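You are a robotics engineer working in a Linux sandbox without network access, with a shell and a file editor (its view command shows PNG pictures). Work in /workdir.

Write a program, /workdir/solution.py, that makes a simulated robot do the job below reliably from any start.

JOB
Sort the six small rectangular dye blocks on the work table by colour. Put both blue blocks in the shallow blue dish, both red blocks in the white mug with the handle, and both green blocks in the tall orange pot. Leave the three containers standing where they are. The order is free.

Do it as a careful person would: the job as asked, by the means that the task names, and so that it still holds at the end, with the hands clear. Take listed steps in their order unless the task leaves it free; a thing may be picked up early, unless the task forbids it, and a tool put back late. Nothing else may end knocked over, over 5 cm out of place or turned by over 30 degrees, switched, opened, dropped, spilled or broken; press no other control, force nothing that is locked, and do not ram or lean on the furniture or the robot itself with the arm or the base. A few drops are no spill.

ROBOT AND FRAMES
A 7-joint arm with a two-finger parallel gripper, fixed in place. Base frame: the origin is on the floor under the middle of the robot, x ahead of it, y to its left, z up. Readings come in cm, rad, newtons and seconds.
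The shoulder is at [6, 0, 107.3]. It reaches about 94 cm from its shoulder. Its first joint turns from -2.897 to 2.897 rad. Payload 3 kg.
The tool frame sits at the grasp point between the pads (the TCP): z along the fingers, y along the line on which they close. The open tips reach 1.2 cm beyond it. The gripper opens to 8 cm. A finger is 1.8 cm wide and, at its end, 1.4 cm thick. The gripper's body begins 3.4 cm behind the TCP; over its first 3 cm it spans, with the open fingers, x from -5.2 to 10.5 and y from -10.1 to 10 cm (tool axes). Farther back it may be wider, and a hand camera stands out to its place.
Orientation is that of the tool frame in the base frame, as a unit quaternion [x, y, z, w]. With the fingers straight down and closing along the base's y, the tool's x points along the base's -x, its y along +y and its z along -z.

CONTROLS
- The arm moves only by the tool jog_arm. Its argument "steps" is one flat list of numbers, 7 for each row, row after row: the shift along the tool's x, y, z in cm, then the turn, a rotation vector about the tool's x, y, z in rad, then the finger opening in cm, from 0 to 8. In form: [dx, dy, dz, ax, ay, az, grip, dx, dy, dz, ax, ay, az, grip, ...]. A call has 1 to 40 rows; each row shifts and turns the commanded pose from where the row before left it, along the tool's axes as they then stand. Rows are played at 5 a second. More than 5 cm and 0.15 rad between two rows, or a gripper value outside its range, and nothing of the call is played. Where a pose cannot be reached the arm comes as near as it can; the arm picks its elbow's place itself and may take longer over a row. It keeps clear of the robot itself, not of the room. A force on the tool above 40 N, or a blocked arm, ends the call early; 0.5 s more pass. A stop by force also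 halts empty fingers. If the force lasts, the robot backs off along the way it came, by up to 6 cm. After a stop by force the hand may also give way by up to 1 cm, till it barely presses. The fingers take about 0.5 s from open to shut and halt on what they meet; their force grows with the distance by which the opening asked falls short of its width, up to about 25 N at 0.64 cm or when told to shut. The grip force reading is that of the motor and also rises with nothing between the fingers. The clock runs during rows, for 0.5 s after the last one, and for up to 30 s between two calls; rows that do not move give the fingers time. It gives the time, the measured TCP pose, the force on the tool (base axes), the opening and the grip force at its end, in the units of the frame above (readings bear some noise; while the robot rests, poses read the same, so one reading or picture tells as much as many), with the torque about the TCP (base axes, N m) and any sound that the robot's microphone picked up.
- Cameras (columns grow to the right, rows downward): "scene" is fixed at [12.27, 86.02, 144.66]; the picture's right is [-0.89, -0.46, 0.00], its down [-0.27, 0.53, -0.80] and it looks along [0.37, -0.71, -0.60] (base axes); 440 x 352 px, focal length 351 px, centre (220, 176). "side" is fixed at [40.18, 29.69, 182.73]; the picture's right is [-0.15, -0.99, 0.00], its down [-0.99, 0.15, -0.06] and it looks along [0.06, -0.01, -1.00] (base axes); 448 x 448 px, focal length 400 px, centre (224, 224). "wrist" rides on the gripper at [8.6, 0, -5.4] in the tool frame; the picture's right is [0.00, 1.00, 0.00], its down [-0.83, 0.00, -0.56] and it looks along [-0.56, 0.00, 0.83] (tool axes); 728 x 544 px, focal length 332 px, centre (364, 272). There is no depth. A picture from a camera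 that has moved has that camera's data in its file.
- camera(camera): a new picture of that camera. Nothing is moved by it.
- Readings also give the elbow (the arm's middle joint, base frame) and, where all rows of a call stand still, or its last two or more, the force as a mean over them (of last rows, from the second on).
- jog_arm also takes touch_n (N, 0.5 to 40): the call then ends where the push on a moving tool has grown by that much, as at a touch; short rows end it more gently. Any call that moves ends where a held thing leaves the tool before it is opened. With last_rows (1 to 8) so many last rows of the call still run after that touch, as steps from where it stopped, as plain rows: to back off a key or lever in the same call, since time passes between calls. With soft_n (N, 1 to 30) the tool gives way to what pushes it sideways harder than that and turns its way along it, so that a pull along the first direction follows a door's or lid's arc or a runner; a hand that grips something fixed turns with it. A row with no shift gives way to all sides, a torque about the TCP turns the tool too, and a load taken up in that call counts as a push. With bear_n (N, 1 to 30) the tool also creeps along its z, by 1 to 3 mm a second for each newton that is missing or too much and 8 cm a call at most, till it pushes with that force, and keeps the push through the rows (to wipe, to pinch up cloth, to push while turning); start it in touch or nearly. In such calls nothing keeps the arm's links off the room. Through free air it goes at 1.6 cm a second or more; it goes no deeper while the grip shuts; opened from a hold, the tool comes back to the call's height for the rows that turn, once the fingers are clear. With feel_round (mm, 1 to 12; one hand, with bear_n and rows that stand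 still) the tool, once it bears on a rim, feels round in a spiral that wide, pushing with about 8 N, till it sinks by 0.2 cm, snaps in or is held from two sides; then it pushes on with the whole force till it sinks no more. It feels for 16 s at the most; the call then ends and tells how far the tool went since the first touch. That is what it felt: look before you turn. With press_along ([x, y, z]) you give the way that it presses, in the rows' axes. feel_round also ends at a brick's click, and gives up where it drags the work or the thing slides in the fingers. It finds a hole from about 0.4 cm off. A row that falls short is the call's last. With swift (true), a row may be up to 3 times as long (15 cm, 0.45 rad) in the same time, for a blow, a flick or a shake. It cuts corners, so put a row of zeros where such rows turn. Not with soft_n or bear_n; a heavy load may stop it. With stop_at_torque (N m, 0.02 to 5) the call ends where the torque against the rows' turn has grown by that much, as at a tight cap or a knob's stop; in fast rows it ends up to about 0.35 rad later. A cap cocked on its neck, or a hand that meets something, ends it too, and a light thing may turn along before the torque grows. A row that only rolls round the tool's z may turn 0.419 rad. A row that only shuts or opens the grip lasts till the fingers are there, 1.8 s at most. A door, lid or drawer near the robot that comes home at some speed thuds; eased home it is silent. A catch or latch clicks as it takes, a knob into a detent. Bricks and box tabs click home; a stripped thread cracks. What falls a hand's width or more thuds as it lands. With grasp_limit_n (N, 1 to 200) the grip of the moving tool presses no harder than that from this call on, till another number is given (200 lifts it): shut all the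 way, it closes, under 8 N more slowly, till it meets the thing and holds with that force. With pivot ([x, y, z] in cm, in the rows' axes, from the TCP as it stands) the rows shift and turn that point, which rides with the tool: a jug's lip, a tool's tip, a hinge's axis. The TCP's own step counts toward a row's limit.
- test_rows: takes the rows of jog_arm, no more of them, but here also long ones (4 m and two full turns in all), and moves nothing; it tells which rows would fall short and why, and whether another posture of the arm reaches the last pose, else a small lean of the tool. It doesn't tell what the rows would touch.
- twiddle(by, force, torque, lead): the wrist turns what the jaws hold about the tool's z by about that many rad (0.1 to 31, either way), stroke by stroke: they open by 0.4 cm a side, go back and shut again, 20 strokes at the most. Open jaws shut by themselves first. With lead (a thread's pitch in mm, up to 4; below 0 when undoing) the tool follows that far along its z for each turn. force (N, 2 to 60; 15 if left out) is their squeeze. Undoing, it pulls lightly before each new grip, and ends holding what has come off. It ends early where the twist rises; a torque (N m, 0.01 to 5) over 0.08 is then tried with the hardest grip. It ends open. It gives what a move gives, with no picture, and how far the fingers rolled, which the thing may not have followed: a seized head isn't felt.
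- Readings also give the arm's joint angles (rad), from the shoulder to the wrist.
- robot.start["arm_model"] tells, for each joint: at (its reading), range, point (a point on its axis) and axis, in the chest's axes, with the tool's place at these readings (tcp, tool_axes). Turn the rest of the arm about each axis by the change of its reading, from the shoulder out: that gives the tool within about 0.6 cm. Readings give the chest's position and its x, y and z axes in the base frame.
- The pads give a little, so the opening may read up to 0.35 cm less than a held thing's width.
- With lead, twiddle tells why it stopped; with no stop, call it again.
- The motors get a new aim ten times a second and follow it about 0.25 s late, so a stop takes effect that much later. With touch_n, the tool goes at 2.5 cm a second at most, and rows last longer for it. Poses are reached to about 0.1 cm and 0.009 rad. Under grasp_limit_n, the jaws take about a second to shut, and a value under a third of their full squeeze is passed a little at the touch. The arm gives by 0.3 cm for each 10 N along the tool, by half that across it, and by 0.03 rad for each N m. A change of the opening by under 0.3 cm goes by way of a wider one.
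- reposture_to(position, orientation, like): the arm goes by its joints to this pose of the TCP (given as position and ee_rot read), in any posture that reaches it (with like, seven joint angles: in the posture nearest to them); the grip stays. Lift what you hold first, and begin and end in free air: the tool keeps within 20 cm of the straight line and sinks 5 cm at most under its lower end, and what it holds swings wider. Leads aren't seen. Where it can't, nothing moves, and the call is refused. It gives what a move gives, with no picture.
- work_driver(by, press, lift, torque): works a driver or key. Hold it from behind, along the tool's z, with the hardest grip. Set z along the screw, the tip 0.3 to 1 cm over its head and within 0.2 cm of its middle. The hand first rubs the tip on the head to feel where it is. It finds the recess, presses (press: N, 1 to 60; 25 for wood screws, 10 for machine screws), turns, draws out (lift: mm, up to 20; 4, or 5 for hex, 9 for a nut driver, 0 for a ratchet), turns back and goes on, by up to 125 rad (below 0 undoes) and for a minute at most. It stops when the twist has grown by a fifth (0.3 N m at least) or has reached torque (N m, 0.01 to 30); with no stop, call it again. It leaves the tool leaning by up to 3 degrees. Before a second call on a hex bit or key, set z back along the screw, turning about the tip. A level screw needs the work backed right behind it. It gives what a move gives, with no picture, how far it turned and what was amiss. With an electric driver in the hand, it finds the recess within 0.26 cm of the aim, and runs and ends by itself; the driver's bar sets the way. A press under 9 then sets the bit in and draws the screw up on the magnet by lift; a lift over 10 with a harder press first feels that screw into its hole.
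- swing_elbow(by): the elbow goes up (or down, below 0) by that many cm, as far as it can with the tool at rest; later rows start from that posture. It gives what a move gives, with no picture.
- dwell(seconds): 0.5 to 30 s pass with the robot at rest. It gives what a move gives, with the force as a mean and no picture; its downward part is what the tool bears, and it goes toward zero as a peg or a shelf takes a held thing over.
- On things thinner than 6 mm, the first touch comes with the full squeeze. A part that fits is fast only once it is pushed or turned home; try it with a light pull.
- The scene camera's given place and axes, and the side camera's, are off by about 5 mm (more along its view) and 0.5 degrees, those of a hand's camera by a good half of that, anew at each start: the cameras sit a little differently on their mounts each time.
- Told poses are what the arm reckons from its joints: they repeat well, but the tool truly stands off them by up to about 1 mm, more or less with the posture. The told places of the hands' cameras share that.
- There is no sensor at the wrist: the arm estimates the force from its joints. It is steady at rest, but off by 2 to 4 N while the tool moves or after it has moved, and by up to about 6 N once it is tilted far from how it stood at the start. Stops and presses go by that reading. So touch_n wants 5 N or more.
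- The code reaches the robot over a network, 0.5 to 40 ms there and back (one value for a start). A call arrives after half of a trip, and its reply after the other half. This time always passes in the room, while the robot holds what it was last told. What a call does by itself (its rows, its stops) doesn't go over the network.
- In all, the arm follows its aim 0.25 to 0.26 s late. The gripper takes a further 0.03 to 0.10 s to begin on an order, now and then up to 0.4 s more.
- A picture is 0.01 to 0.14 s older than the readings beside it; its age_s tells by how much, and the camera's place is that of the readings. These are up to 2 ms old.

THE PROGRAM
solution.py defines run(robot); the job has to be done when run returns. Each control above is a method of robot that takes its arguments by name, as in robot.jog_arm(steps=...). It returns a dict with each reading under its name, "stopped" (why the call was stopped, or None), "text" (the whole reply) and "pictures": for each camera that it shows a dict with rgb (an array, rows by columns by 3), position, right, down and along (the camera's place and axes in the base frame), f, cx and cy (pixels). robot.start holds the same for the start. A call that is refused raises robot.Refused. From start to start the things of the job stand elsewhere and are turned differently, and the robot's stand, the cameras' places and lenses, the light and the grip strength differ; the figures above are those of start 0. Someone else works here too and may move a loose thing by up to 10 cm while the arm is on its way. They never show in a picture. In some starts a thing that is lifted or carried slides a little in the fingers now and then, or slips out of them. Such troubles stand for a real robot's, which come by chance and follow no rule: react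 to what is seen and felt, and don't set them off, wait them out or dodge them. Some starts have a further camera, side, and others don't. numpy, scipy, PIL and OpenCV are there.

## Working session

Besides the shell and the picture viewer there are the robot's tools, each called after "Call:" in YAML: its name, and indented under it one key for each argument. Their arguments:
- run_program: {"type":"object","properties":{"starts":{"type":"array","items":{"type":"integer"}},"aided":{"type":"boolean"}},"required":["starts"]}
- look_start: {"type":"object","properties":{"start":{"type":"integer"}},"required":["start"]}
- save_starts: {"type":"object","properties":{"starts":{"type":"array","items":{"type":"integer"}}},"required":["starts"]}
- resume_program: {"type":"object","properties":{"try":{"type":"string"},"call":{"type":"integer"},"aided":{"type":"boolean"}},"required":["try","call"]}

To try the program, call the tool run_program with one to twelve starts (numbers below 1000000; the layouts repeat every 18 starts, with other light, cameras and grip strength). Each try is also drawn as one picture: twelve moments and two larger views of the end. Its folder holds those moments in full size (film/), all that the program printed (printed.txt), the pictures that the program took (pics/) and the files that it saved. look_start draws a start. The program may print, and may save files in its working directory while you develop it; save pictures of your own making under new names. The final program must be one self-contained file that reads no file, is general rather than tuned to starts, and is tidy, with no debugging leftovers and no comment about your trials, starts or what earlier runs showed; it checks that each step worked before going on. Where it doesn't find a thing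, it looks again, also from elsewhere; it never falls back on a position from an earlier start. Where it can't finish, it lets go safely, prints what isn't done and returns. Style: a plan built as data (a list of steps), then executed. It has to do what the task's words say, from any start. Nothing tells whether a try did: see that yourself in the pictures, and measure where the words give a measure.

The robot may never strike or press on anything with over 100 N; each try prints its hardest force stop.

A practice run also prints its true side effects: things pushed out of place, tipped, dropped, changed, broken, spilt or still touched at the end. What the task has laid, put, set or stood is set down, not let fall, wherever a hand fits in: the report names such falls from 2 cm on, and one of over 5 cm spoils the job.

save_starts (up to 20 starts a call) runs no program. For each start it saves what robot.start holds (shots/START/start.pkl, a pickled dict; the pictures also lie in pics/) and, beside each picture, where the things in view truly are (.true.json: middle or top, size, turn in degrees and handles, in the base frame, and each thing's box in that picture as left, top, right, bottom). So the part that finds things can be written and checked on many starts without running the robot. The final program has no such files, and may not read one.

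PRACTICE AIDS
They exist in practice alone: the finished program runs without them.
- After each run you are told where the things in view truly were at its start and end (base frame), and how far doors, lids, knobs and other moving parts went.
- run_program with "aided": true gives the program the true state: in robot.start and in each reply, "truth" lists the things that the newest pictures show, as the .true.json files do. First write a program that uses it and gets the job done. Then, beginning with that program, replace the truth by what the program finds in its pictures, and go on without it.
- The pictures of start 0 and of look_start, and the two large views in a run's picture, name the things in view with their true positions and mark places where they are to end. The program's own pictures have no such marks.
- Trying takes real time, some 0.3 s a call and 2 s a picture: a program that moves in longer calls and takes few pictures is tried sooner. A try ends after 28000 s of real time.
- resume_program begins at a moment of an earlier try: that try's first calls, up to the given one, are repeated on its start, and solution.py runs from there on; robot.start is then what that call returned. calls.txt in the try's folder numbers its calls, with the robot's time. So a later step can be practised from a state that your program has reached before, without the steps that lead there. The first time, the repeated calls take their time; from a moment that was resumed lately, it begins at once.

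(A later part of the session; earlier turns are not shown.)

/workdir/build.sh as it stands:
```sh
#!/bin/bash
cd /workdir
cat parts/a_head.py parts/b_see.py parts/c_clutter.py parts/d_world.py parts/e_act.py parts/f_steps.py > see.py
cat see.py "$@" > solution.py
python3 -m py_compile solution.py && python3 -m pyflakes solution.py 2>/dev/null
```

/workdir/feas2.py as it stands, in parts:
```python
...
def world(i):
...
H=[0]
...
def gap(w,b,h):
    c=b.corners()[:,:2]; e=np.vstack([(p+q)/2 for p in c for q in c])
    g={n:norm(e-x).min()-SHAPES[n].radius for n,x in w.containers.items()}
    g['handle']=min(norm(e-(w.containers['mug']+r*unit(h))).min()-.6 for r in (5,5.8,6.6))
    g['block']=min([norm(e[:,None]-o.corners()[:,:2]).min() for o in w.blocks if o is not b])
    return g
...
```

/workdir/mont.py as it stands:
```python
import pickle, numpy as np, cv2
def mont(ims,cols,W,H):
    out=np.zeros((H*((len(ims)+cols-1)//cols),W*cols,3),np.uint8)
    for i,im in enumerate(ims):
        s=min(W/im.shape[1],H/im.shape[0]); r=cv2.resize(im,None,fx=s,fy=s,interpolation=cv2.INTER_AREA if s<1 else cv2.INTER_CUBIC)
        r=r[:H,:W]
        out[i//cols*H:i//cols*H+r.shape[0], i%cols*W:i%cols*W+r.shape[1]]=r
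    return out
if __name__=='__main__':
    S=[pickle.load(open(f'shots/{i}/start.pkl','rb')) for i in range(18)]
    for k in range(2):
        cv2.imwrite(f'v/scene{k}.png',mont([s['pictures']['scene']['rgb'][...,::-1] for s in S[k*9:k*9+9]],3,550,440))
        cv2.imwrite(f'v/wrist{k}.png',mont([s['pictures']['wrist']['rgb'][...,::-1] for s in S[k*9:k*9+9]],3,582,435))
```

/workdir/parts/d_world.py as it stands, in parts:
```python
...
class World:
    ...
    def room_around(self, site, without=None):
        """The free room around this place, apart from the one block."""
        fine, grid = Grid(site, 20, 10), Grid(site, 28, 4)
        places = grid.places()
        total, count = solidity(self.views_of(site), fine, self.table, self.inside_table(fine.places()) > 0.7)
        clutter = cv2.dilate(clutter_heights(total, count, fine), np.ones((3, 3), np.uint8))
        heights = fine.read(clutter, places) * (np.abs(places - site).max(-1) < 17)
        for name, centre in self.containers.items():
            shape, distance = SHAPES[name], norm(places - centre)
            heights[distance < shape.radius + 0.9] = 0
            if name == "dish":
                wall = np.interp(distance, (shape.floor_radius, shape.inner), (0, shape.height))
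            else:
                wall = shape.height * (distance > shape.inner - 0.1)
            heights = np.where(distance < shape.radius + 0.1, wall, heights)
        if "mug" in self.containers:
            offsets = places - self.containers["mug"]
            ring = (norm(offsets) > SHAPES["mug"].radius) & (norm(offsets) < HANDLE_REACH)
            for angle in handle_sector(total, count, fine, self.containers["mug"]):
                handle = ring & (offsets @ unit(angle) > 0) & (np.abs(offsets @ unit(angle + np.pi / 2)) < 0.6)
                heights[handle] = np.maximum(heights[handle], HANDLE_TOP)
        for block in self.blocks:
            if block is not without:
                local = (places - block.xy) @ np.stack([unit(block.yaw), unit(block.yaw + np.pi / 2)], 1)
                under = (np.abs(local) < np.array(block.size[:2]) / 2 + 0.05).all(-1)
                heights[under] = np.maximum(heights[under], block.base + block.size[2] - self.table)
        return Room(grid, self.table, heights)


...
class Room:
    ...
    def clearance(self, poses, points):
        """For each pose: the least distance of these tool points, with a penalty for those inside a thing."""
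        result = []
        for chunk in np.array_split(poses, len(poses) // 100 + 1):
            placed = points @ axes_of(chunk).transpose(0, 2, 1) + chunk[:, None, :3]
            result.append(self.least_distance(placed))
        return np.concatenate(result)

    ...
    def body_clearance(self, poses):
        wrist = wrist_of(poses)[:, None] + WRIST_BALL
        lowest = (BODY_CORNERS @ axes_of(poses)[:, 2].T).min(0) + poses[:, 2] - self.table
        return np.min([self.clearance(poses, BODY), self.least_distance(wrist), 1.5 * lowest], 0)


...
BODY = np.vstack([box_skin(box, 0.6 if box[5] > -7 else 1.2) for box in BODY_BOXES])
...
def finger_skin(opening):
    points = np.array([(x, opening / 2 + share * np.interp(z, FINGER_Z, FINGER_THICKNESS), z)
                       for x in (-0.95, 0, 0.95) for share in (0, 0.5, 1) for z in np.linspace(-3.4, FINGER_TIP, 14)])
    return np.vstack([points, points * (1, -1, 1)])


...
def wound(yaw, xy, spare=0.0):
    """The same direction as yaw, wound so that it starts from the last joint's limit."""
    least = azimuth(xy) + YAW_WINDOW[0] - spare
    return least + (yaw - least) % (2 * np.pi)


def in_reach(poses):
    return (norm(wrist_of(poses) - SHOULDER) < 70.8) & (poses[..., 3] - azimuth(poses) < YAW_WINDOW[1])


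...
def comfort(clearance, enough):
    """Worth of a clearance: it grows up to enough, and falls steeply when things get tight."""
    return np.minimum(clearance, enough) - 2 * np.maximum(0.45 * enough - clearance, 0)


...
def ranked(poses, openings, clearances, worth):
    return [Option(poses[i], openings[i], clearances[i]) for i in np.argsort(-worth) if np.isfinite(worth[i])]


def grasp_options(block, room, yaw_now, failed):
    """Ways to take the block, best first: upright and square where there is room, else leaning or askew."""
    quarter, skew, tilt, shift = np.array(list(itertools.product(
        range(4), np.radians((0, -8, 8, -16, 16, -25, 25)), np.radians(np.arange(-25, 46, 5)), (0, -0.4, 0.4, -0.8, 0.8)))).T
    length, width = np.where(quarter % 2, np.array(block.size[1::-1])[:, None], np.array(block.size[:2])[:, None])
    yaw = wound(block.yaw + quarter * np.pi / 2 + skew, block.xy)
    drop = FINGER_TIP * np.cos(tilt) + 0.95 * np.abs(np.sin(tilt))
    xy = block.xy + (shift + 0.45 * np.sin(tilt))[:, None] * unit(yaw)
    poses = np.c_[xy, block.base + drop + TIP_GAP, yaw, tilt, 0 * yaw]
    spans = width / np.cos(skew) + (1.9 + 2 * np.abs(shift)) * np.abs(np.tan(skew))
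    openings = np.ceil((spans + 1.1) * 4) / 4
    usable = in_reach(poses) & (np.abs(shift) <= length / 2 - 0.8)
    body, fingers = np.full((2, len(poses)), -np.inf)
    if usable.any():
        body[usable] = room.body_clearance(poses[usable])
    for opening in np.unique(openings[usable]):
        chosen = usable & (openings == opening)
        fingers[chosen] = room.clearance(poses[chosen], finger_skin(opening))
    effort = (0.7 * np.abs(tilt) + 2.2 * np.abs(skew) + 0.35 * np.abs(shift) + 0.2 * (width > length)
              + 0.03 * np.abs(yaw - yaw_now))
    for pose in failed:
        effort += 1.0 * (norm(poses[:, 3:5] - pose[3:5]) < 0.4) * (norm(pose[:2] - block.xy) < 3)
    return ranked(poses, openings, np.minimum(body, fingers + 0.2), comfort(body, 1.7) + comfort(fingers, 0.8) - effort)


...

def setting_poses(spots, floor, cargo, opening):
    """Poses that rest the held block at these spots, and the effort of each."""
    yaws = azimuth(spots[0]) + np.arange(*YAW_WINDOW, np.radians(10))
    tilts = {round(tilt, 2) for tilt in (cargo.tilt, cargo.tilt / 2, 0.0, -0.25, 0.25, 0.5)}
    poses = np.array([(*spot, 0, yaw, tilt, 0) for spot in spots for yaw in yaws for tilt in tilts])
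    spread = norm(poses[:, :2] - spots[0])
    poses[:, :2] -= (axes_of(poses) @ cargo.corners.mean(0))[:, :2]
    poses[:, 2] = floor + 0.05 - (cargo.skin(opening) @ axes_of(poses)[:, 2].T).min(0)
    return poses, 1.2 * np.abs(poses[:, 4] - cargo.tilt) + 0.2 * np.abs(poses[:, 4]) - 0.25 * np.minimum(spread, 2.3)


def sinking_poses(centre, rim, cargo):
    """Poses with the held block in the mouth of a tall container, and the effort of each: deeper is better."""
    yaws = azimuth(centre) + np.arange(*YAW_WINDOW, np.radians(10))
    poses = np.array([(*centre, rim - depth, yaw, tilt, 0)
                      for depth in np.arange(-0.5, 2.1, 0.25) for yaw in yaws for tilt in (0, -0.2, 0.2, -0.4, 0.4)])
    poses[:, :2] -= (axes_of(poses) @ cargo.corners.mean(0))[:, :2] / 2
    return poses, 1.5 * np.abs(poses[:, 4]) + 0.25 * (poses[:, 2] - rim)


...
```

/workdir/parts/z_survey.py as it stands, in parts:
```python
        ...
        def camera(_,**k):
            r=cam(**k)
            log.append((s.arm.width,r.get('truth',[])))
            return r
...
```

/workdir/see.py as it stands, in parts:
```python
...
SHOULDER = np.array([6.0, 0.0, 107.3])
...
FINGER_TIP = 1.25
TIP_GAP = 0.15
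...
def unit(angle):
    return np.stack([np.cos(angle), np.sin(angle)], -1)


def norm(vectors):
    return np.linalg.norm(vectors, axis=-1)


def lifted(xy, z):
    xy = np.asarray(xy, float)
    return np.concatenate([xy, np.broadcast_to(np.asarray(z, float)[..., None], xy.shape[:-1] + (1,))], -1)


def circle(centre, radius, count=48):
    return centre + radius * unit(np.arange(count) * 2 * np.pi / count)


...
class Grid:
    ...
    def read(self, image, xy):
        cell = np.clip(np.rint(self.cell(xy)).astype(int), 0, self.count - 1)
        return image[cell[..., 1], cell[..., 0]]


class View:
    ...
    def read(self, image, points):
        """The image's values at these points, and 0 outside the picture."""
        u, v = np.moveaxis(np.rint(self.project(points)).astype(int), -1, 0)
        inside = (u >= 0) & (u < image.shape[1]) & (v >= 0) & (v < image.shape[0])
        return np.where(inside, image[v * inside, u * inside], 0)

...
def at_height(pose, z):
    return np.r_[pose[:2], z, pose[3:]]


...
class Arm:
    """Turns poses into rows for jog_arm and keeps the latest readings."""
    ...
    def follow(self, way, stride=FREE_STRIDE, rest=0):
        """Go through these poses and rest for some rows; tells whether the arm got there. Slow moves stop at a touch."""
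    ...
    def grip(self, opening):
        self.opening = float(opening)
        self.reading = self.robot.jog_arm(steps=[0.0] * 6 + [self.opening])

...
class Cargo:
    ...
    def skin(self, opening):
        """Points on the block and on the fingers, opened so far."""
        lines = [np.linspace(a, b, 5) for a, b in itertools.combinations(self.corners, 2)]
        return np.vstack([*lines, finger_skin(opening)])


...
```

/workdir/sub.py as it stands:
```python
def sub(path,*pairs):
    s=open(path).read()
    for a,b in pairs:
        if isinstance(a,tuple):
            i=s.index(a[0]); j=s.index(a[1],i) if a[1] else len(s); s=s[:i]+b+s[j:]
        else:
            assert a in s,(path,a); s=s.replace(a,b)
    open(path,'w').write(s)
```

View /workdir/v/a.png

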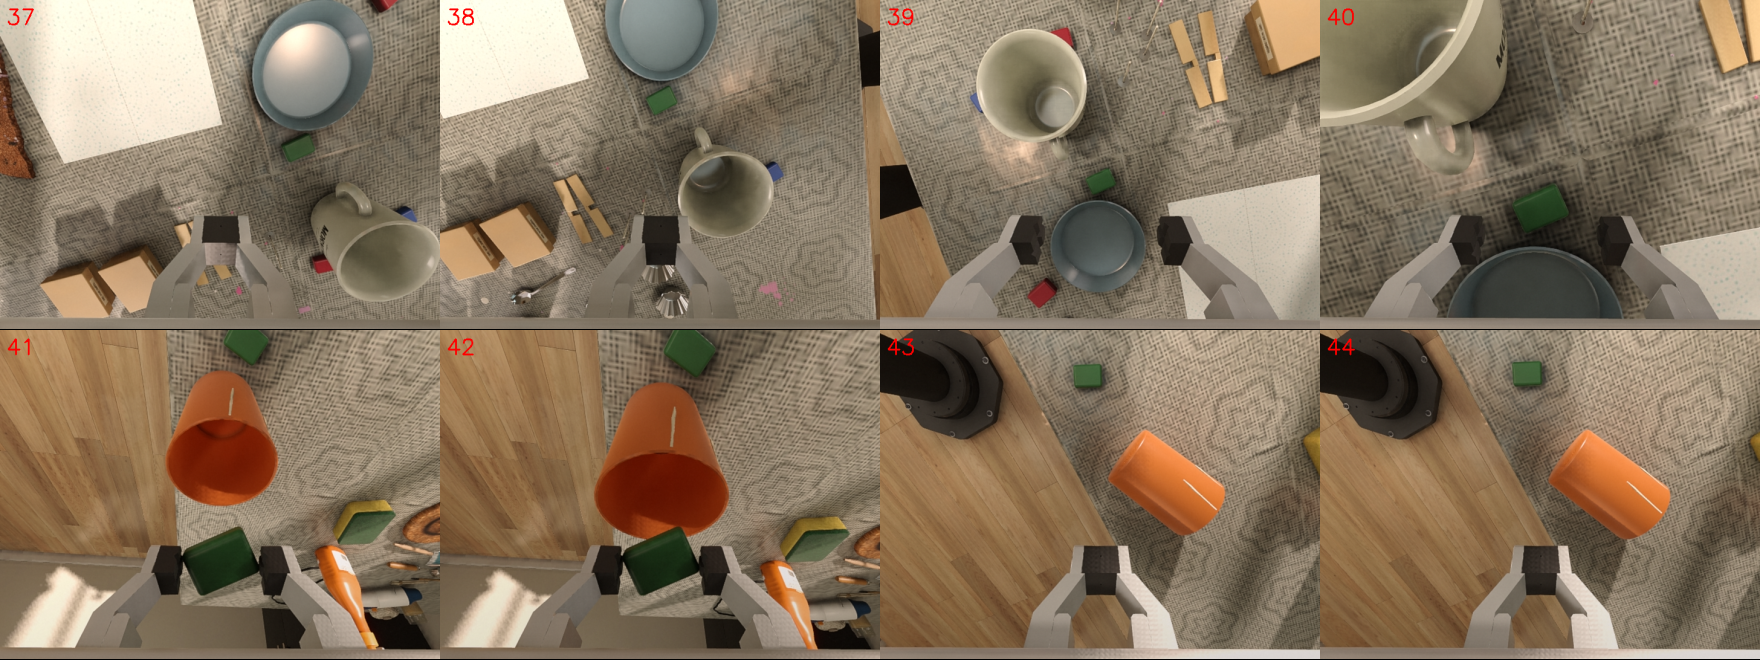

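```bash
cd /workdir && awk '$2>194 && $2<209' runs/019_start15/calls.txt; python3 - <<'E'
s=open('/workdir/see.py').read()
s+='''

def run(robot):
    arm = Arm(robot); arm.opening = 0.0
    def show(tag):
        r = robot.camera(camera='wrist')
        print(tag, np.round(arm.pose, 2), arm.width, [(t['name'][:4], t['centre'], t['tilt']) for t in r['truth'] if t['name'] in ('tool pot', 'dye block')])
    show('start')
    arm.grip(4.63); show('open')
    arm.follow([arm.aim], rest=2); show('rest')
    arm.follow([at_height(arm.aim, arm.aim[2] + 5.5)], 1.5); show('up')
    arm.grip(0); show('shut')
'''
open('/workdir/solution.py','w').write(s)
E
```

```text
115 196.3 s jog_arm
116 196.3 s camera
117 198.8 s jog_arm
118 199.6 s jog_arm
119 200.8 s jog_arm
120 202.4 s jog_arm
121 203.7 s jog_arm
122 204.9 s jog_arm
123 208.2 s jog_arm
124 208.2 s camera
```

Call:
resume_program:
  try: "019_start15"
  call: 118
  aided: true

```text
start 15: the program ran to its end; ended at 205 s after 9 calls; force stops 0; side effects: none; picture: runs/020_start15/film.png
truly, at the start (base frame, cm): dye block middle [72.0, 6.6, 76.6], turned 177.0 degrees; white mug middle [69.0, -2.2, 80.7], turned -90.0 degrees; dye block middle [59.4, -24.7, 76.6], turned -155.0 degrees; dye block middle [61.0, 2.7, 76.6], turned -164.0 degrees; wax cube dish middle [69.0, -20.0, 77.1], turned -90.0 degrees; dye block middle [60.8, -31.4, 76.6], turned -81.0 degrees; dye block middle [54.6, -11.3, 76.6], turned 81.0 degrees; tool pot middle [52.5, -44.7, 81.8], turned 119.0 degrees; dye block middle [62.5, 10.5, 76.6], turned -68.0 degrees
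truly, at the end (base frame, cm): dye block middle [72.0, 6.6, 76.6], turned 177.0 degrees; white mug middle [69.0, -2.2, 80.7], turned -90.0 degrees; dye block middle [59.4, -24.7, 76.6], turned -155.0 degrees; dye block middle [61.0, 2.7, 76.6], turned -164.0 degrees; wax cube dish middle [69.0, -20.0, 77.1], turned -90.0 degrees; dye block middle [60.8, -31.4, 76.6], turned -81.0 degrees; dye block middle [54.3, -43.3, 76.6], turned -25.0 degrees; tool pot middle [52.6, -50.3, 81.8], turned 116.0 degrees; dye block middle [52.5, -51.6, 77.2], turned 34.0 degrees; scouring sponge middle [81.0, -67.0, 77.6]; stain remover spray trigger middle [79.3, -78.5, 94.0], turned to -0.0 degrees (shut 0.0, open 20.0); stain remover spray middle [82.0, -80.0, 87.2], turned -30.0 degrees; paper towel middle [89.0, -29.4, 76.0], its own corners [[79.7, -17.8, 76.0], [77.4, -38.7, 76.0], [98.3, -41.0, 76.0], [100.6, -20.1, 76.0]], 100% lying open
truly, parts that move: stain remover spray trigger turns from 0 (shut) to 20 (open) degrees: -0 at the start, -0 to -0 on the way, -0 at the end
start [ 52.84 -49.44  88.06  -1.45  -0.2    0.  ] 4.08 [('dye ', [72.0, 6.6, 76.6], 0), ('dye ', [59.4, -24.7, 76.6], 0), ('dye ', [61.0, 2.7, 76.6], 0), ('dye ', [60.8, -31.4, 76.6], 0), ('dye ', [54.3, -43.3, 76.6], 0), ('tool', [52.9, -49.7, 81.8], 0), ('dye ', [52.9, -50.0, 87.1], 42)]
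open [ 52.85 -49.43  88.05  -1.45  -0.2    0.  ] 4.62 [('dye ', [72.0, 6.6, 76.6], 0), ('dye ', [59.4, -24.7, 76.6], 0), ('dye ', [61.0, 2.7, 76.6], 0), ('dye ', [60.8, -31.4, 76.6], 0), ('dye ', [54.3, -43.3, 76.6], 0), ('tool', [52.9, -49.7, 81.8], 0), ('dye ', [52.9, -50.7, 77.2], 0)]
rest [ 52.85 -49.43  88.05  -1.45  -0.2    0.  ] 4.62 [('dye ', [72.0, 6.6, 76.6], 0), ('dye ', [59.4, -24.7, 76.6], 0), ('dye ', [61.0, 2.7, 76.6], 0), ('dye ', [60.8, -31.4, 76.6], 0), ('dye ', [54.3, -43.3, 76.6], 0), ('tool', [52.9, -49.7, 81.8], 0), ('dye ', [52.9, -50.7, 77.2], 0)]
up [ 52.77 -49.47  93.47  -1.45  -0.2    0.  ] 4.62 [('dye ', [72.0, 6.6, 76.6], 0), ('dye ', [59.4, -24.7, 76.6], 0), ('dye ', [61.0, 2.7, 76.6], 0), ('dye ', [60.8, -31.4, 76.6], 0), ('dye ', [54.3, -43.3, 76.6], 0), ('tool', [52.8, -49.8, 87.2], 0), ('dye ', [52.9, -50.8, 82.6], 0)]
shut [ 52.82 -49.49  93.54  -1.45  -0.2    0.  ] 0.0 [('dye ', [72.0, 6.6, 76.6], 0), ('dye ', [59.4, -24.7, 76.6], 0), ('dye ', [61.0, 2.7, 76.6], 0), ('dye ', [60.8, -31.4, 76.6], 0), ('dye ', [54.3, -43.3, 76.6], 0), ('tool', [52.6, -50.3, 81.8], 0), ('dye ', [52.5, -51.6, 77.2], 0)]
```

```bash
cd /workdir && python3 - <<'E'
from util import *
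fs=sorted(glob.glob('runs/020_start15/pics/*wrist.png'))[-5:]; print(fs)
cv2.imwrite('v/a.png',mont([cv2.imread(f) for f in fs],3,540,400))
E
```

```text
['runs/020_start15/pics/144_wrist.png', 'runs/020_start15/pics/146_wrist.png', 'runs/020_start15/pics/148_wrist.png', 'runs/020_start15/pics/151_wrist.png', 'runs/020_start15/pics/153_wrist.png']
```

View /workdir/v/a.png

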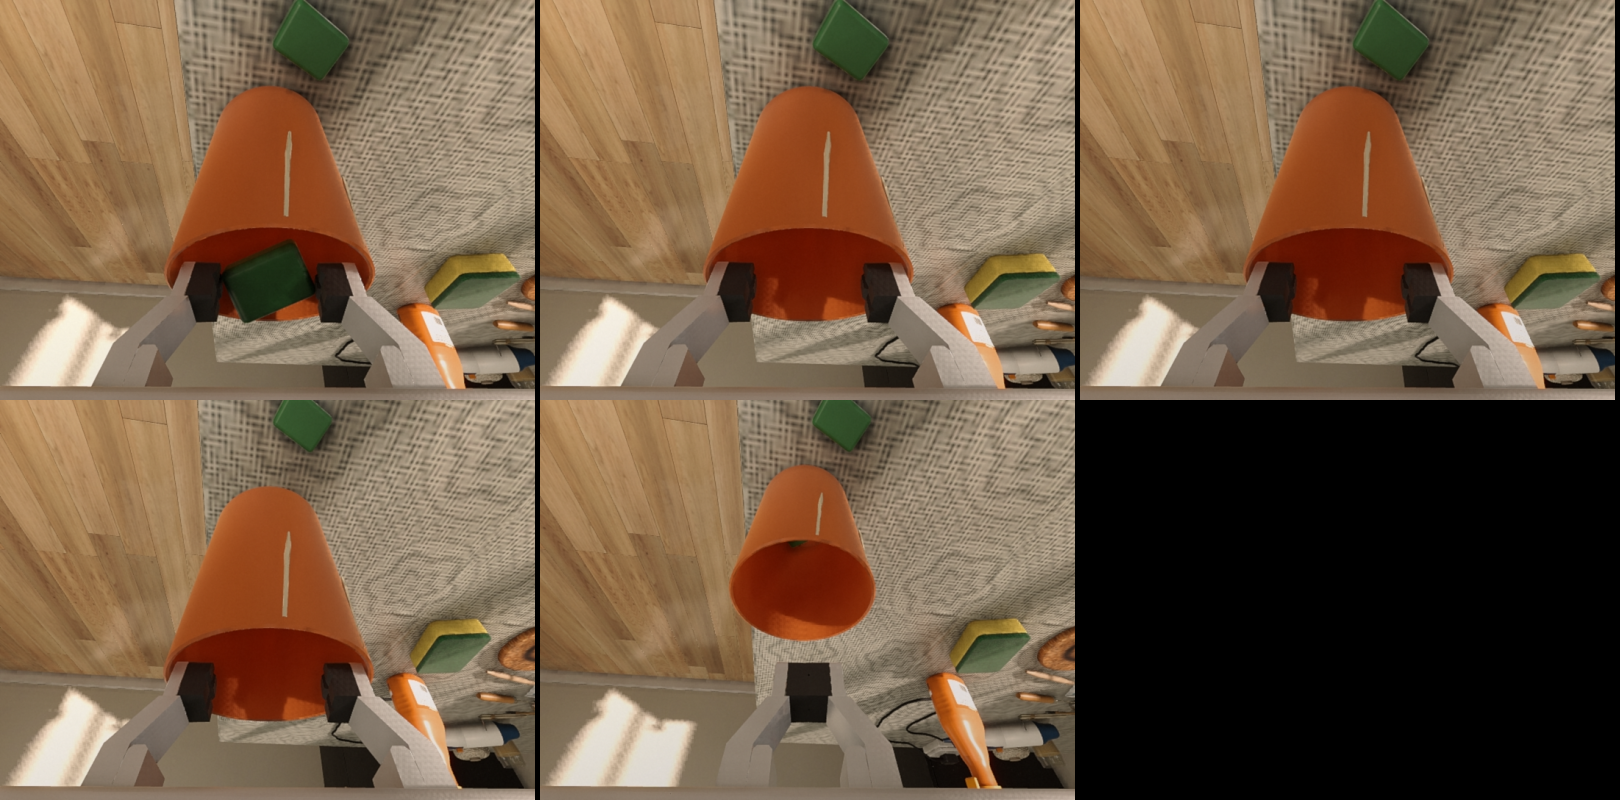

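```bash
cd /workdir && python3 - <<'E'
from sub import sub
sub('parts/d_world.py',
("wall = shape.height * (distance > shape.inner - 0.1)","wall = shape.height * (distance > shape.inner - 0.35)"),
("np.arange(-0.5, 2.1, 0.25)","np.arange(-1.75, 2.1, 0.25)"),
(("def grasp_options(","\n\ndef setting_poses"),'''def grasp_options(block, room, yaw_now, failed, firm):
    """Ways to take the block, best first: upright and square where there is room, else leaning or askew.

    Where no firm hold is asked for, they pinch it by an edge or a corner.
    """
    skews, shifts = ((8, 16), (0.4, 0.8)) if firm else ((11, 22, 33, 44), (0.9, 1.4, 1.9))
    quarter, skew, tilt, shift = np.array(list(itertools.product(
        range(4), np.radians(np.r_[0, skews, np.negative(skews)]), np.radians(np.arange(-25, 46, 5)),
        np.r_[0, shifts, np.negative(shifts)]))).T
    length, width = np.where(quarter % 2, np.array(block.size[1::-1])[:, None], np.array(block.size[:2])[:, None])
    square = block.yaw + quarter * np.pi / 2
    yaw = wound(square + skew, block.xy)
    drop = FINGER_TIP * np.cos(tilt) + 0.95 * np.abs(np.sin(tilt))
    xy = block.xy + shift[:, None] * unit(square) + 0.45 * np.sin(tilt)[:, None] * unit(yaw)
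    poses = np.c_[xy, block.base + drop + TIP_GAP, yaw, tilt, 0 * yaw]
    openings = np.ceil((width / np.cos(skew) + 1.9 * np.abs(np.tan(skew)) + 1.1) * 4) / 4
    usable = in_reach(poses) & (np.abs(shift) <= length / 2 + (-0.8 if firm else 0.2)) & (openings <= 8)
    body, fingers = np.full((2, len(poses)), -np.inf)
    if usable.any():
        body[usable] = room.body_clearance(poses[usable])
    for opening in np.unique(openings[usable]):
        chosen = usable & (openings == opening)
        fingers[chosen] = room.clearance(poses[chosen], finger_skin(opening))
    effort = (0.7 * np.abs(tilt) + 2.2 * np.abs(skew) + 0.35 * np.abs(shift) + 0.2 * (width > length)
              + 0.03 * np.abs(yaw - yaw_now))
    for pose in failed:
        effort += 1.0 * (norm(poses[:, 3:5] - pose[3:5]) < 0.4) * (norm(pose[:2] - block.xy) < 3)
    return ranked(poses, openings, np.minimum(body, fingers + 0.2), comfort(body, 1.7) + comfort(fingers, 0.8) - effort)


def way_out(room, cargo, wanted):
    """Where to draw a grasped block to win the wanted room, so that it catches on no handle or flaring wall."""
    shifts = np.arange(0, wanted + 1.5, 0.6)[:, None, None] * circle(0, 1.0, 12)
    poses = cargo.taken_at + np.pad(lifted(shifts.reshape(-1, 2), 0.3), ((0, 0), (0, 3)))
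    held, body = (room.clearance(poses, points).reshape(shifts.shape[:2]) for points in (cargo.skin(cargo.width), BODY))
    free = np.logical_and.accumulate((held >= held[0]) & (body >= body[0].clip(max=0.7)))
    return poses[np.argmax(np.where(free, held.clip(max=wanted) - 0.15 * norm(shifts), -np.inf))]
'''))
E
./build.sh; cat > feas3.py <<'E'
from feas2 import *
import time
rng=np.random.default_rng(int(sys.argv[1]))
for n in range(int(sys.argv[2])):
    i=rng.integers(18); w,h=world(i); H[0]=h
    if len(w.containers)<3: continue
    b=w.blocks[rng.integers(len(w.blocks))]; name=rng.choice(['pot','mug'])
    for _ in range(200):
        b.xy=w.containers[name]+rng.uniform(5,8)*unit(rng.uniform(0,7)); b.yaw=rng.uniform(0,np.pi)
        g=gap(w,b,h)
        if g[name]>-0.5 and min(g['block'],g['dish'])>.3 and g['handle']>-0.5: break
    room=w.room_around(b.xy,b); out=[]
    for firm in (1,0):
        t=time.time(); o=grasp_options(b,room,0.5,[],firm); out.append(max([x.clearance for x in o],default=-9))
    print(name,round(g[name],1),round(norm(b.xy-SHOULDER[:2])),*np.round(out,2),round(time.time()-t,1),flush=True)
E
for s in 1 2; do OMP_NUM_THREADS=1 python3 feas3.py $s 110 > f3_$s.txt & done; wait; python3 - <<'E'
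import numpy as np
R=[l.split() for s in (1,2) for l in open(f'/workdir/f3_{s}.txt')]
A=np.array([r[1:] for r in R],float); N=np.array([r[0] for r in R])
for n in ('pot','mug'):
  for lo,hi in ((-.5,.3),(.3,1),(1,1.7),(1.7,3)):
    m=(N==n)&(A[:,0]>=lo)&(A[:,0]<hi)
    print(n,lo,hi,m.sum(),'firm>=.4 %.2f'%(A[m,2]>=.4).mean(),'firm>=.15 %.2f'%(A[m,2]>=.15).mean(),'edge>=.4 %.2f'%(A[m,3]>=.4).mean(),'edge>=.15 %.2f'%(A[m,3]>=.15).mean())
print(A[:,4].mean(), A[A[:,3]<.4][:,1])
E
```

```text
pot -0.5 0.3 18 firm>=.4 0.00 firm>=.15 0.00 edge>=.4 0.17 edge>=.15 0.39
pot 0.3 1 31 firm>=.4 0.13 firm>=.15 0.29 edge>=.4 0.58 edge>=.15 0.65
pot 1 1.7 42 firm>=.4 0.40 firm>=.15 0.55 edge>=.4 0.71 edge>=.15 0.74
pot 1.7 3 8 firm>=.4 0.38 firm>=.15 0.38 edge>=.4 0.50 edge>=.15 0.50
mug -0.5 0.3 43 firm>=.4 0.49 firm>=.15 0.58 edge>=.4 0.79 edge>=.15 0.91
mug 0.3 1 46 firm>=.4 0.61 firm>=.15 0.72 edge>=.4 0.96 edge>=.15 0.98
mug 1 1.7 30 firm>=.4 0.70 firm>=.15 0.87 edge>=.4 0.93 edge>=.15 0.97
mug 1.7 3 2 firm>=.4 0.50 firm>=.15 1.00 edge>=.4 1.00 edge>=.15 1.00
0.26409090909090904 [76. 77. 80. 77. 73. 82. 72. 85. 80. 71. 81. 73. 73. 78. 73. 72. 67. 77.
 79. 85. 62. 82. 77. 75. 81. 76. 78. 84. 65. 73. 82. 81. 80. 77. 78. 74.
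 83. 77. 82. 82. 77. 76. 72. 70. 77. 77. 86. 83. 74. 80. 68. 81. 82. 81.
 60. 81. 55.]
```

```bash
cd /workdir && ls && cat build.sh && wc -l parts/* && cat parts/f_steps.py
```

```text
__pycache__
al5.pkl
al5.py
al8.pkl
build.sh
cal.py
cal2.py
cal5.pkl
carve0.py
carve1.py
col.py
dump.py
exphead.py
f.pkl
f2_1.txt
f2_2.txt
f2_3.txt
f3_1.txt
f3_2.txt
feas.py
feas2.py
feas3.py
lg.sh
mk8.py
mont.py
parts
pics
replay.py
runs
rv.py
see.py
shots
sol8.pkl
sol_fault1.py
sol_fault2.py
solution.py
start0
sub.py
t1.py
t10.py
t11.py
t12.py
t13.py
t14.py
t2.py
t3.py
t4.py
t5.py
t6.py
t7.py
t8.py
t9.py
t_prof.py
t_see.py
util.py
v
#!/bin/bash
cd /workdir
cat parts/a_head.py parts/b_see.py parts/c_clutter.py parts/d_world.py parts/e_act.py parts/f_steps.py > see.py
cat see.py "$@" > solution.py
python3 -m py_compile solution.py && python3 -m pyflakes solution.py 2>/dev/null
  101 parts/a_head.py
  360 parts/b_see.py
   35 parts/c_clutter.py
  384 parts/d_world.py
  111 parts/e_act.py
  405 parts/f_steps.py
   67 parts/z_debug.py
   40 parts/z_fault.py
   16 parts/z_stress.py
   24 parts/z_stress2.py
   22 parts/z_survey.py
 1565 total


# ---------------------------------------------------------------- the steps of the job

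class Sorter:
    def __init__(self, robot):
        self.robot, self.arm, self.world = robot, Arm(robot), World()
        self.cargo = None
        self.lost_at = None
        self.felt_table = None
        self.work_area = []
        self.attempts, self.failed_grasps = [], []
        self.placed = dict.fromkeys(HOME_OF, 0)

    # Moving

    @property
    def travel_z(self):
        return self.world.table + TRAVEL_HEIGHT

    def way_to(self, goal, via=None):
        """Straight up out of the things, then over them to the goal, round the shoulder and not past it."""
        start = at_height(self.arm.aim, max(self.arm.aim[2], self.travel_z))
        middle = (start + goal) / 2
        if via is not None:
            share = norm(via - start[:2]) / (norm(via - start[:2]) + norm(via - goal[:2]) + 1e-6)
            middle = np.r_[via, start[2], start[3:] + share * (goal[3:] - start[3:])]
        elif norm(middle[:2] - SHOULDER[:2]) < 36:
            middle[:2] = SHOULDER[:2] + 36 * unit((azimuth(start) + azimuth(goal)) / 2)
        return [start, middle, goal]

    def move(self, way, stride=None, rest=0):
        arrived = self.arm.follow(way, stride or (CARRY_STRIDE if self.cargo else FREE_STRIDE), rest)
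        if self.cargo and not arrived:
            self.arm.grip(0)
        if self.cargo and self.arm.width < EMPTY_WIDTH:
            raise self.note_slip()
        return arrived

    def note_slip(self):
        """A block lost over the mouth of its own container counts as placed, unless it is seen outside later."""
        colour, self.cargo, self.lost_at = self.cargo.colour, None, self.arm.aim[:2]
        name = HOME_OF[colour]
        if norm(self.lost_at - self.world.containers[name]) < SHAPES[name].inner:
            self.placed[colour] += 1
        return Setback(f"the {colour} block slipped out of the fingers")

    def rise(self, extra=0.0):
        self.move([at_height(self.arm.aim, max(self.arm.aim[2], self.travel_z + extra))])

    def travel(self, pose):
        """Go to a pose in free air, and bring the elbow back before its drift runs a joint against its end."""
        self.move(self.way_to(pose), rest=3)
        if self.arm.twist > 0.5:
            self.arm.raise_elbow()
        if self.arm.twist > 1.3:
            self.rise(extra=14)
            self.arm.untwist()
            self.move(self.way_to(pose), rest=3)

    def lower(self, pose, creep):
        """Go down to the pose, creeping for the last stretch; tells whether nothing was touched."""
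        return self.move([at_height(pose, pose[2] + creep)], GUARDED_STRIDE) and self.move([pose], CREEP_STRIDE)

    def reachable(self, options, hover_z):
        """The best of the options that has room and that the arm can reach."""
        refused = []
        for option in options:
            if option.clearance < 0.15 or any(norm(option.pose[3:5] - angles) < 0.1 for angles in refused):
                continue
            if self.arm.can_follow(self.way_to(at_height(option.pose, hover_z)) + [option.pose]):
                return option
            refused.append(option.pose[3:5])
            if len(refused) > 25:
                break
        raise Setback("the hand has no room there")

    def approach(self, pose, hover_z, via=None, over=None):
        """Go over the pose and nearly down to it, looking at each halt; tells whether all still stands as planned."""
        planned = self.world.layout_near(pose[:2])
        for way, stride in ((self.way_to(at_height(pose, hover_z), via), None),
                            ([at_height(pose, pose[2] + LAST_LOOK)], GUARDED_STRIDE)):
            if not self.move(way, stride, rest=3):
                raise Setback("the hand did not get over its goal")
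            self.look()
            if self.world.changed_near(pose[:2], planned) or (over and over not in self.world.in_sight):
                return False
        return True

    # Looking

    def look(self):
        view = self.arm.picture()
        self.world.observe(view, holding=self.cargo is not None)
        return view

    def go_to_view(self, xy, height, yaw=None):
        yaws = [yaw] if yaw is not None else self.arm.aim[3] + np.array([0, 0.6, -0.6, 1.2, -1.2, 1.8, 2.4, 3.0])
        pose = camera_pose(xy, self.world.table + height, yaws)
        self.travel(at_height(pose, max(pose[2], self.travel_z)))

    def look_from(self, *stand):
        self.go_to_view(*stand)
        return self.look()

    def pictures_from(self, stands):
        views = []
        for stand in stands:
            self.go_to_view(*stand)
            views.append(self.arm.picture())
        return views

    def stand_over(self, site):
        """A camera place over the site, drawn back from a tall neighbour that might hide it."""
        xy = site
        for name in self.world.containers.keys() - {"dish"}:
            away = site - self.world.containers[name]
            if 3 < norm(away) < 11:
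                xy = site + 3 * away / norm(away)
        return xy, CLOSE_HEIGHT + 3

    @staticmethod
    def stands_around(site):
        return [(site + 11 * unit(azimuth(site) + side), CLOSE_HEIGHT, azimuth(site) + yaw)
                for side, yaw in ((1.9, -0.9), (2.8, -0.3), (-2.8, 0.3), (-1.9, 0.9), (-0.7, 1.4))]

    def stands_above(self, turns, outward=0.0):
        heading = azimuth(self.world.middle)
        radius = np.clip(norm(self.world.middle - SHOULDER[:2]), 48, 62) + outward
        return [(SHOULDER[:2] + radius * unit(heading + turn), OVERVIEW_HEIGHT, heading + turn / 3)
                for turn in turns if abs(heading + turn) < 1.7]

    def stands_along(self):
        """Camera places along the row of things, out on its near side and back on its far side."""
        world = self.world
        self.work_area += list(world.containers.values()) + [
            block.xy for block in world.blocks if block.misfit < FAIR_FIT and norm(block.xy - world.middle) < 45]
        places = np.array(self.work_area or [world.middle])
        middle, outward = places.mean(0), azimuth(places.mean(0))
        if len(places) >= 5:
            across = np.linalg.svd(places - middle)[2][1]
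            outward = np.arctan2(*(across * np.sign(across @ unit(outward)))[::-1])
        along, out = unit(outward + np.pi / 2), unit(outward)
        s, t = (places - middle) @ along, (places - middle) @ out
        spots = np.linspace(s.min() - 3, s.max() + 3, max(3, int((s.max() - s.min() + 6) / 13) + 2))
        near = [(middle + (spot - 3) * along + (t.min() + 1) * out, CLOSE_HEIGHT, outward + 1.1) for spot in spots]
        far = [(middle + (spot + 3) * along + (t.max() - 1) * out, CLOSE_HEIGHT, outward - 1.3) for spot in spots]
        return near + far[::-1]

    def digest(self, views, doubt):
        """Calibrate the camera and the table with these views too, then take in what they show."""
        self.world.matches += match_views(views)
        if not self.world.calibrate(*((self.felt_table, 0.01) if self.felt_table else (self.world.table, doubt))):
            return False
        for view in views:
            self.world.observe(view, holding=self.cargo is not None)
        return True

    def search(self, what, site, found):
        """Look again, first near the site and then from everywhere, until found() holds."""
        if found():
            return
        near = [] if site is None else [self.stand_over(site), (site, OVERVIEW_HEIGHT, azimuth(site)),
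                                        *self.stands_around(site)]
        wide = self.stands_above((0.8, 0.4, 0, -0.4, -0.8), 12) + self.stands_above((-1.1, -0.5, 0, 0.5, 1.1), -6)
        for stand in near + self.stands_along() + wide:
            self.look_from(*stand)
            if found():
                return
        raise Setback(f"{what} was not found")

    def locate(self, name):
        world = self.world
        self.search(f"the {name}", world.containers.get(name),
                    lambda: name in world.containers and name not in world.unsure)
        return world.containers[name]

    def study(self, site):
        """Make sure of the containers, and of what else stands near the site; tells whether that was known before."""
        known = not self.world.unsure
        for name in list(self.world.unsure):
            self.locate(name)
        if all(norm(site - other) > 6 for other in self.world.studied):
            self.world.studied.append(site)
            self.digest(self.pictures_from(self.stands_around(site)), 3.0)
            known = False
        return known

    # Steps

    def overview(self):
        """Find the work in the start's pictures, then measure the table and find the things from above."""
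        world = self.world
        hints = []
        for camera, picture in self.robot.start["pictures"].items():
            view = View(picture, self.robot.start["grip_width"] if camera == "wrist" else None)
            found = find_blocks(view, world.base_at, view.open, 1 - view.open)
            hints += [block.xy for block in found if block.misfit < FAIR_FIT and in_working_range(block.xy)]
        world.middle = SHOULDER[:2] + 58 * unit(0.0)
        if hints:
            near = norm(np.array(hints)[:, None] - hints) < 35
            world.middle = np.array(hints)[near[np.argmax(near.sum(1))]].mean(0)
        for turns, outward in (((0.42, 0.14, -0.14, -0.42), 0), ((-0.7, -0.35, 0, 0.35, 0.7), 9), ((1.2, 0.9, -0.9, -1.2), 0)):
            measured = self.digest(self.pictures_from(self.stands_above(turns, outward)), 15.0)
            if measured and len(world.containers) == len(SHAPES) and len(world.blocks) >= 4:
                break
        if world.outline is None:
            raise Setback("the table was not found")

    def survey(self):
        """Pass close over all things, to calibrate the camera and to see what stands near them."""
        if not self.digest(self.pictures_from(self.stands_along()), 3.0):
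            raise Setback("the close pictures do not agree")

    def prepare(self, colour):
        """Make sure of the colour's container; at the dish the hand goes low, so look round it too."""
        centre = self.locate(HOME_OF[colour])
        if HOME_OF[colour] == "dish":
            self.study(centre)

    def next_block(self, colour, site):
        self.search(f"a loose {colour} block", site, lambda: self.world.loose_blocks(colour))

        def trouble(block):
            attempts = sum(norm(xy - block.xy) < 3 for xy in self.attempts)
            return 200 * (block.misfit > FAIR_FIT) + 60 * (attempts // 2) + norm(block.xy - site)

        return min(self.world.loose_blocks(colour), key=trouble)

    def fetch(self, colour):
        """Take a loose block of this colour and lift it."""
        world = self.world
        site = self.arm.aim[:2] if self.lost_at is None else self.lost_at
        for _ in range(8):
            block = self.next_block(colour, site)
            site = block.xy
            self.study(site)
            self.look_from(*self.stand_over(site))
            if block not in world.blocks or norm(block.xy - site) > 1.5 or not self.study(site):
                continue
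            if block.misfit > FAIR_FIT or block not in world.in_sight:
                world.blocks.remove(block)
                continue
            self.attempts.append(site)
            room = world.room_around(site, block)
            options = grasp_options(block, room, self.arm.aim[3], self.failed_grasps)
            option = self.reachable(options, self.travel_z + 3)
            self.arm.opening = option.opening
            self.failed_grasps.append(option.pose)
            if self.approach(option.pose, self.travel_z + 3):
                self.grasp(block, option.pose)
                self.failed_grasps.pop()
                self.lift(room)
                return
        raise Setback(f"no {colour} block kept still to be taken")

    def grasp(self, block, pose):
        """Go down round the block and shut the fingers; the first upright grasp also feels for the table."""
        feel = not self.felt_table and abs(pose[4]) < 0.1 and not self.world.in_dish(block.xy)
        if not self.lower(at_height(pose, pose[2] - 0.7 * feel), 0.4 + 0.7 * feel):
            error = self.arm.aim[2] + TIP_GAP - pose[2]
            if abs(error) > 0.65:
                raise Setback("the hand met something before it reached the block")
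            if feel:
                self.felt_table = self.world.table + error
                self.world.calibrate(self.felt_table, 0.01)
            block.base += error
            self.move([at_height(pose, pose[2] + error)])
        self.arm.grip(0)
        cargo = Cargo.of(block, self.arm.aim, self.arm.width)
        if abs(self.arm.width - np.ptp(cargo.corners[:, 1])) > 0.7:
            self.arm.grip(min(max(self.arm.width, np.ptp(cargo.corners[:, 1])) + 1.0, 8.0))
            raise Setback(f"the fingers did not close squarely on the {block.colour} block")
        self.world.blocks.remove(block)
        self.cargo = cargo

    def lift(self, room):
        """Draw the grasped block clear of its neighbours and raise it."""
        self.lost_at = None
        self.move([way_out(room, self.cargo)], stride=0.6)
        self.rise()
        self.cargo.width = self.arm.width

    def deliver(self, colour):
        """Carry the held block to its container and let it go there."""
        world, name = self.world, HOME_OF[colour]
        self.cargo.tries += 1
        hover_z = max(world.table + SHAPES[name].height + 8, self.travel_z)
        for _ in range(5):
            self.prepare(colour)
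            option = self.reachable(release_options(world, name, self.cargo, self.arm.aim[3]), hover_z)
            if self.approach(option.pose, hover_z, carry_route(world, self.arm.aim[:2], option.pose[:2], name), name):
                self.release(option, creep=1.0 if name == "dish" else 0.0)
                self.placed[colour] += 1
                return
            if name not in world.in_sight:
                world.unsure.add(name)
        raise Setback(f"the {name} did not keep still")

    def put_back(self, colour):
        """Set the held block down on the table again, near where it was taken."""
        self.cargo.tries += 1
        self.lost_at = self.cargo.taken_at[:2]
        for _ in range(3):
            option = self.reachable(release_options(self.world, None, self.cargo, self.arm.aim[3]), self.travel_z)
            if self.approach(option.pose, self.travel_z + 3):
                return self.release(option, creep=1.0)
        raise Setback(f"no place kept free for the {colour} block")

    def release(self, option, creep):
        """Go the last way down, open, rise, and make sure that the block has left the fingers."""
        if not self.lower(option.pose, creep) and self.arm.aim[2] > option.pose[2] + 1.5:
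            raise Setback("the hand met something before the block was in its place")
        cargo, self.cargo = self.cargo, None
        self.arm.grip(min(max(option.opening, self.arm.width + 0.55), 8.0))
        self.move([self.arm.aim], rest=2)
        self.move([at_height(self.arm.aim, self.arm.aim[2] + 5.5)], 1.5)
        self.arm.grip(0)
        if self.arm.width > EMPTY_WIDTH:
            self.cargo = replace(cargo, width=self.arm.width)
            raise Setback("the block stayed in the fingers")

    def confirm(self, colour):
        """Look into the colour's container: it must hold something of that colour now."""
        world, name = self.world, HOME_OF[colour]
        for _ in range(3):
            view = self.look_from(self.locate(name), max(SHAPES[name].height + 17, CLOSE_HEIGHT))
            if name in world.in_sight and norm(world.containers[name] - view.place[:2]) < 3.5:
                if filled_area(view, colour, world.containers[name], world.table) < 2.0:
                    self.placed[colour] = 0
                    raise Setback(f"no {colour} block is seen in the {name}")
                return

    def inspect(self):
        """Look over the whole work once more: no block may be left out."""
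        for stand in self.stands_along():
            self.look_from(*stand)
        if any(self.world.loose_blocks(colour, GOOD_FIT) for colour in HOME_OF):
            raise Setback("a block is still lying outside its container")

    def retire(self):
        """Lift the hand clear; a block that is still held first goes straight back to where it lay."""
        if self.cargo:
            back, width, self.cargo = self.cargo.taken_at, self.cargo.width, None
            self.move(self.way_to(at_height(back, self.travel_z)), CARRY_STRIDE)
            self.lower(back, 1.0)
            self.arm.grip(width + 1.0)
        self.rise(extra=12)

    def still_to_place(self, colour):
        world = self.world
        seen_home = sum(block.colour == colour and block.misfit < FAIR_FIT and world.is_home(block) for block in world.blocks)
        missing = BLOCKS_PER_COLOUR - max(self.placed[colour], seen_home)
        return max(missing, min(len(world.loose_blocks(colour, GOOD_FIT)), BLOCKS_PER_COLOUR))


# ---------------------------------------------------------------- the plan

@dataclass(frozen=True)
class Step:
    action: str
    colour: str = None


def make_plan(sorter, setbacks):
    """The steps that remain, with the colours that gave least trouble first."""
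    plan = [] if sorter.work_area else [Step("overview"), Step("survey")]
    left = Counter({colour: sorter.still_to_place(colour) for colour in HOME_OF})
    if sorter.cargo:
        held, tries = sorter.cargo.colour, sorter.cargo.tries
        if tries < 2:
            plan += [Step("deliver", held), Step("confirm", held)]
            left[held] -= 1
        else:
            plan += [Step("put_back", held) if tries < 4 else Step("retire")]
    for colour in sorted(HOME_OF, key=lambda colour: setbacks[colour] // 3):
        if setbacks[colour] < SETBACKS_PER_COLOUR:
            plan += [Step(action, colour) for action in ("prepare", "fetch", "deliver", "confirm")] * left[colour]
    return plan + [Step("inspect")]


def execute(sorter, step):
    """Carry out one step; tells whether it worked."""
    try:
        getattr(sorter, step.action)(*([step.colour] if step.colour else []))
    except Exception as trouble:
        print(f"Setback in {step.action}: {trouble}")
        return False
    return True


def run(robot):
    sorter, setbacks = Sorter(robot), Counter()
    plan = make_plan(sorter, setbacks)
    while plan and setbacks[None] < 4:
        step = plan.pop(0)
        if not execute(sorter, step):
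            setbacks[step.colour] += 1
            plan = make_plan(sorter, setbacks)
    execute(sorter, Step("retire"))
    left = {colour: sorter.still_to_place(colour) for colour in HOME_OF}
    for colour in filter(left.get, left):
        print(f"Not done: {left[colour]} {colour} block(s) not known to be in the {HOME_OF[colour]}")
    if not any(left.values()):
        print("All six blocks are sorted")
```

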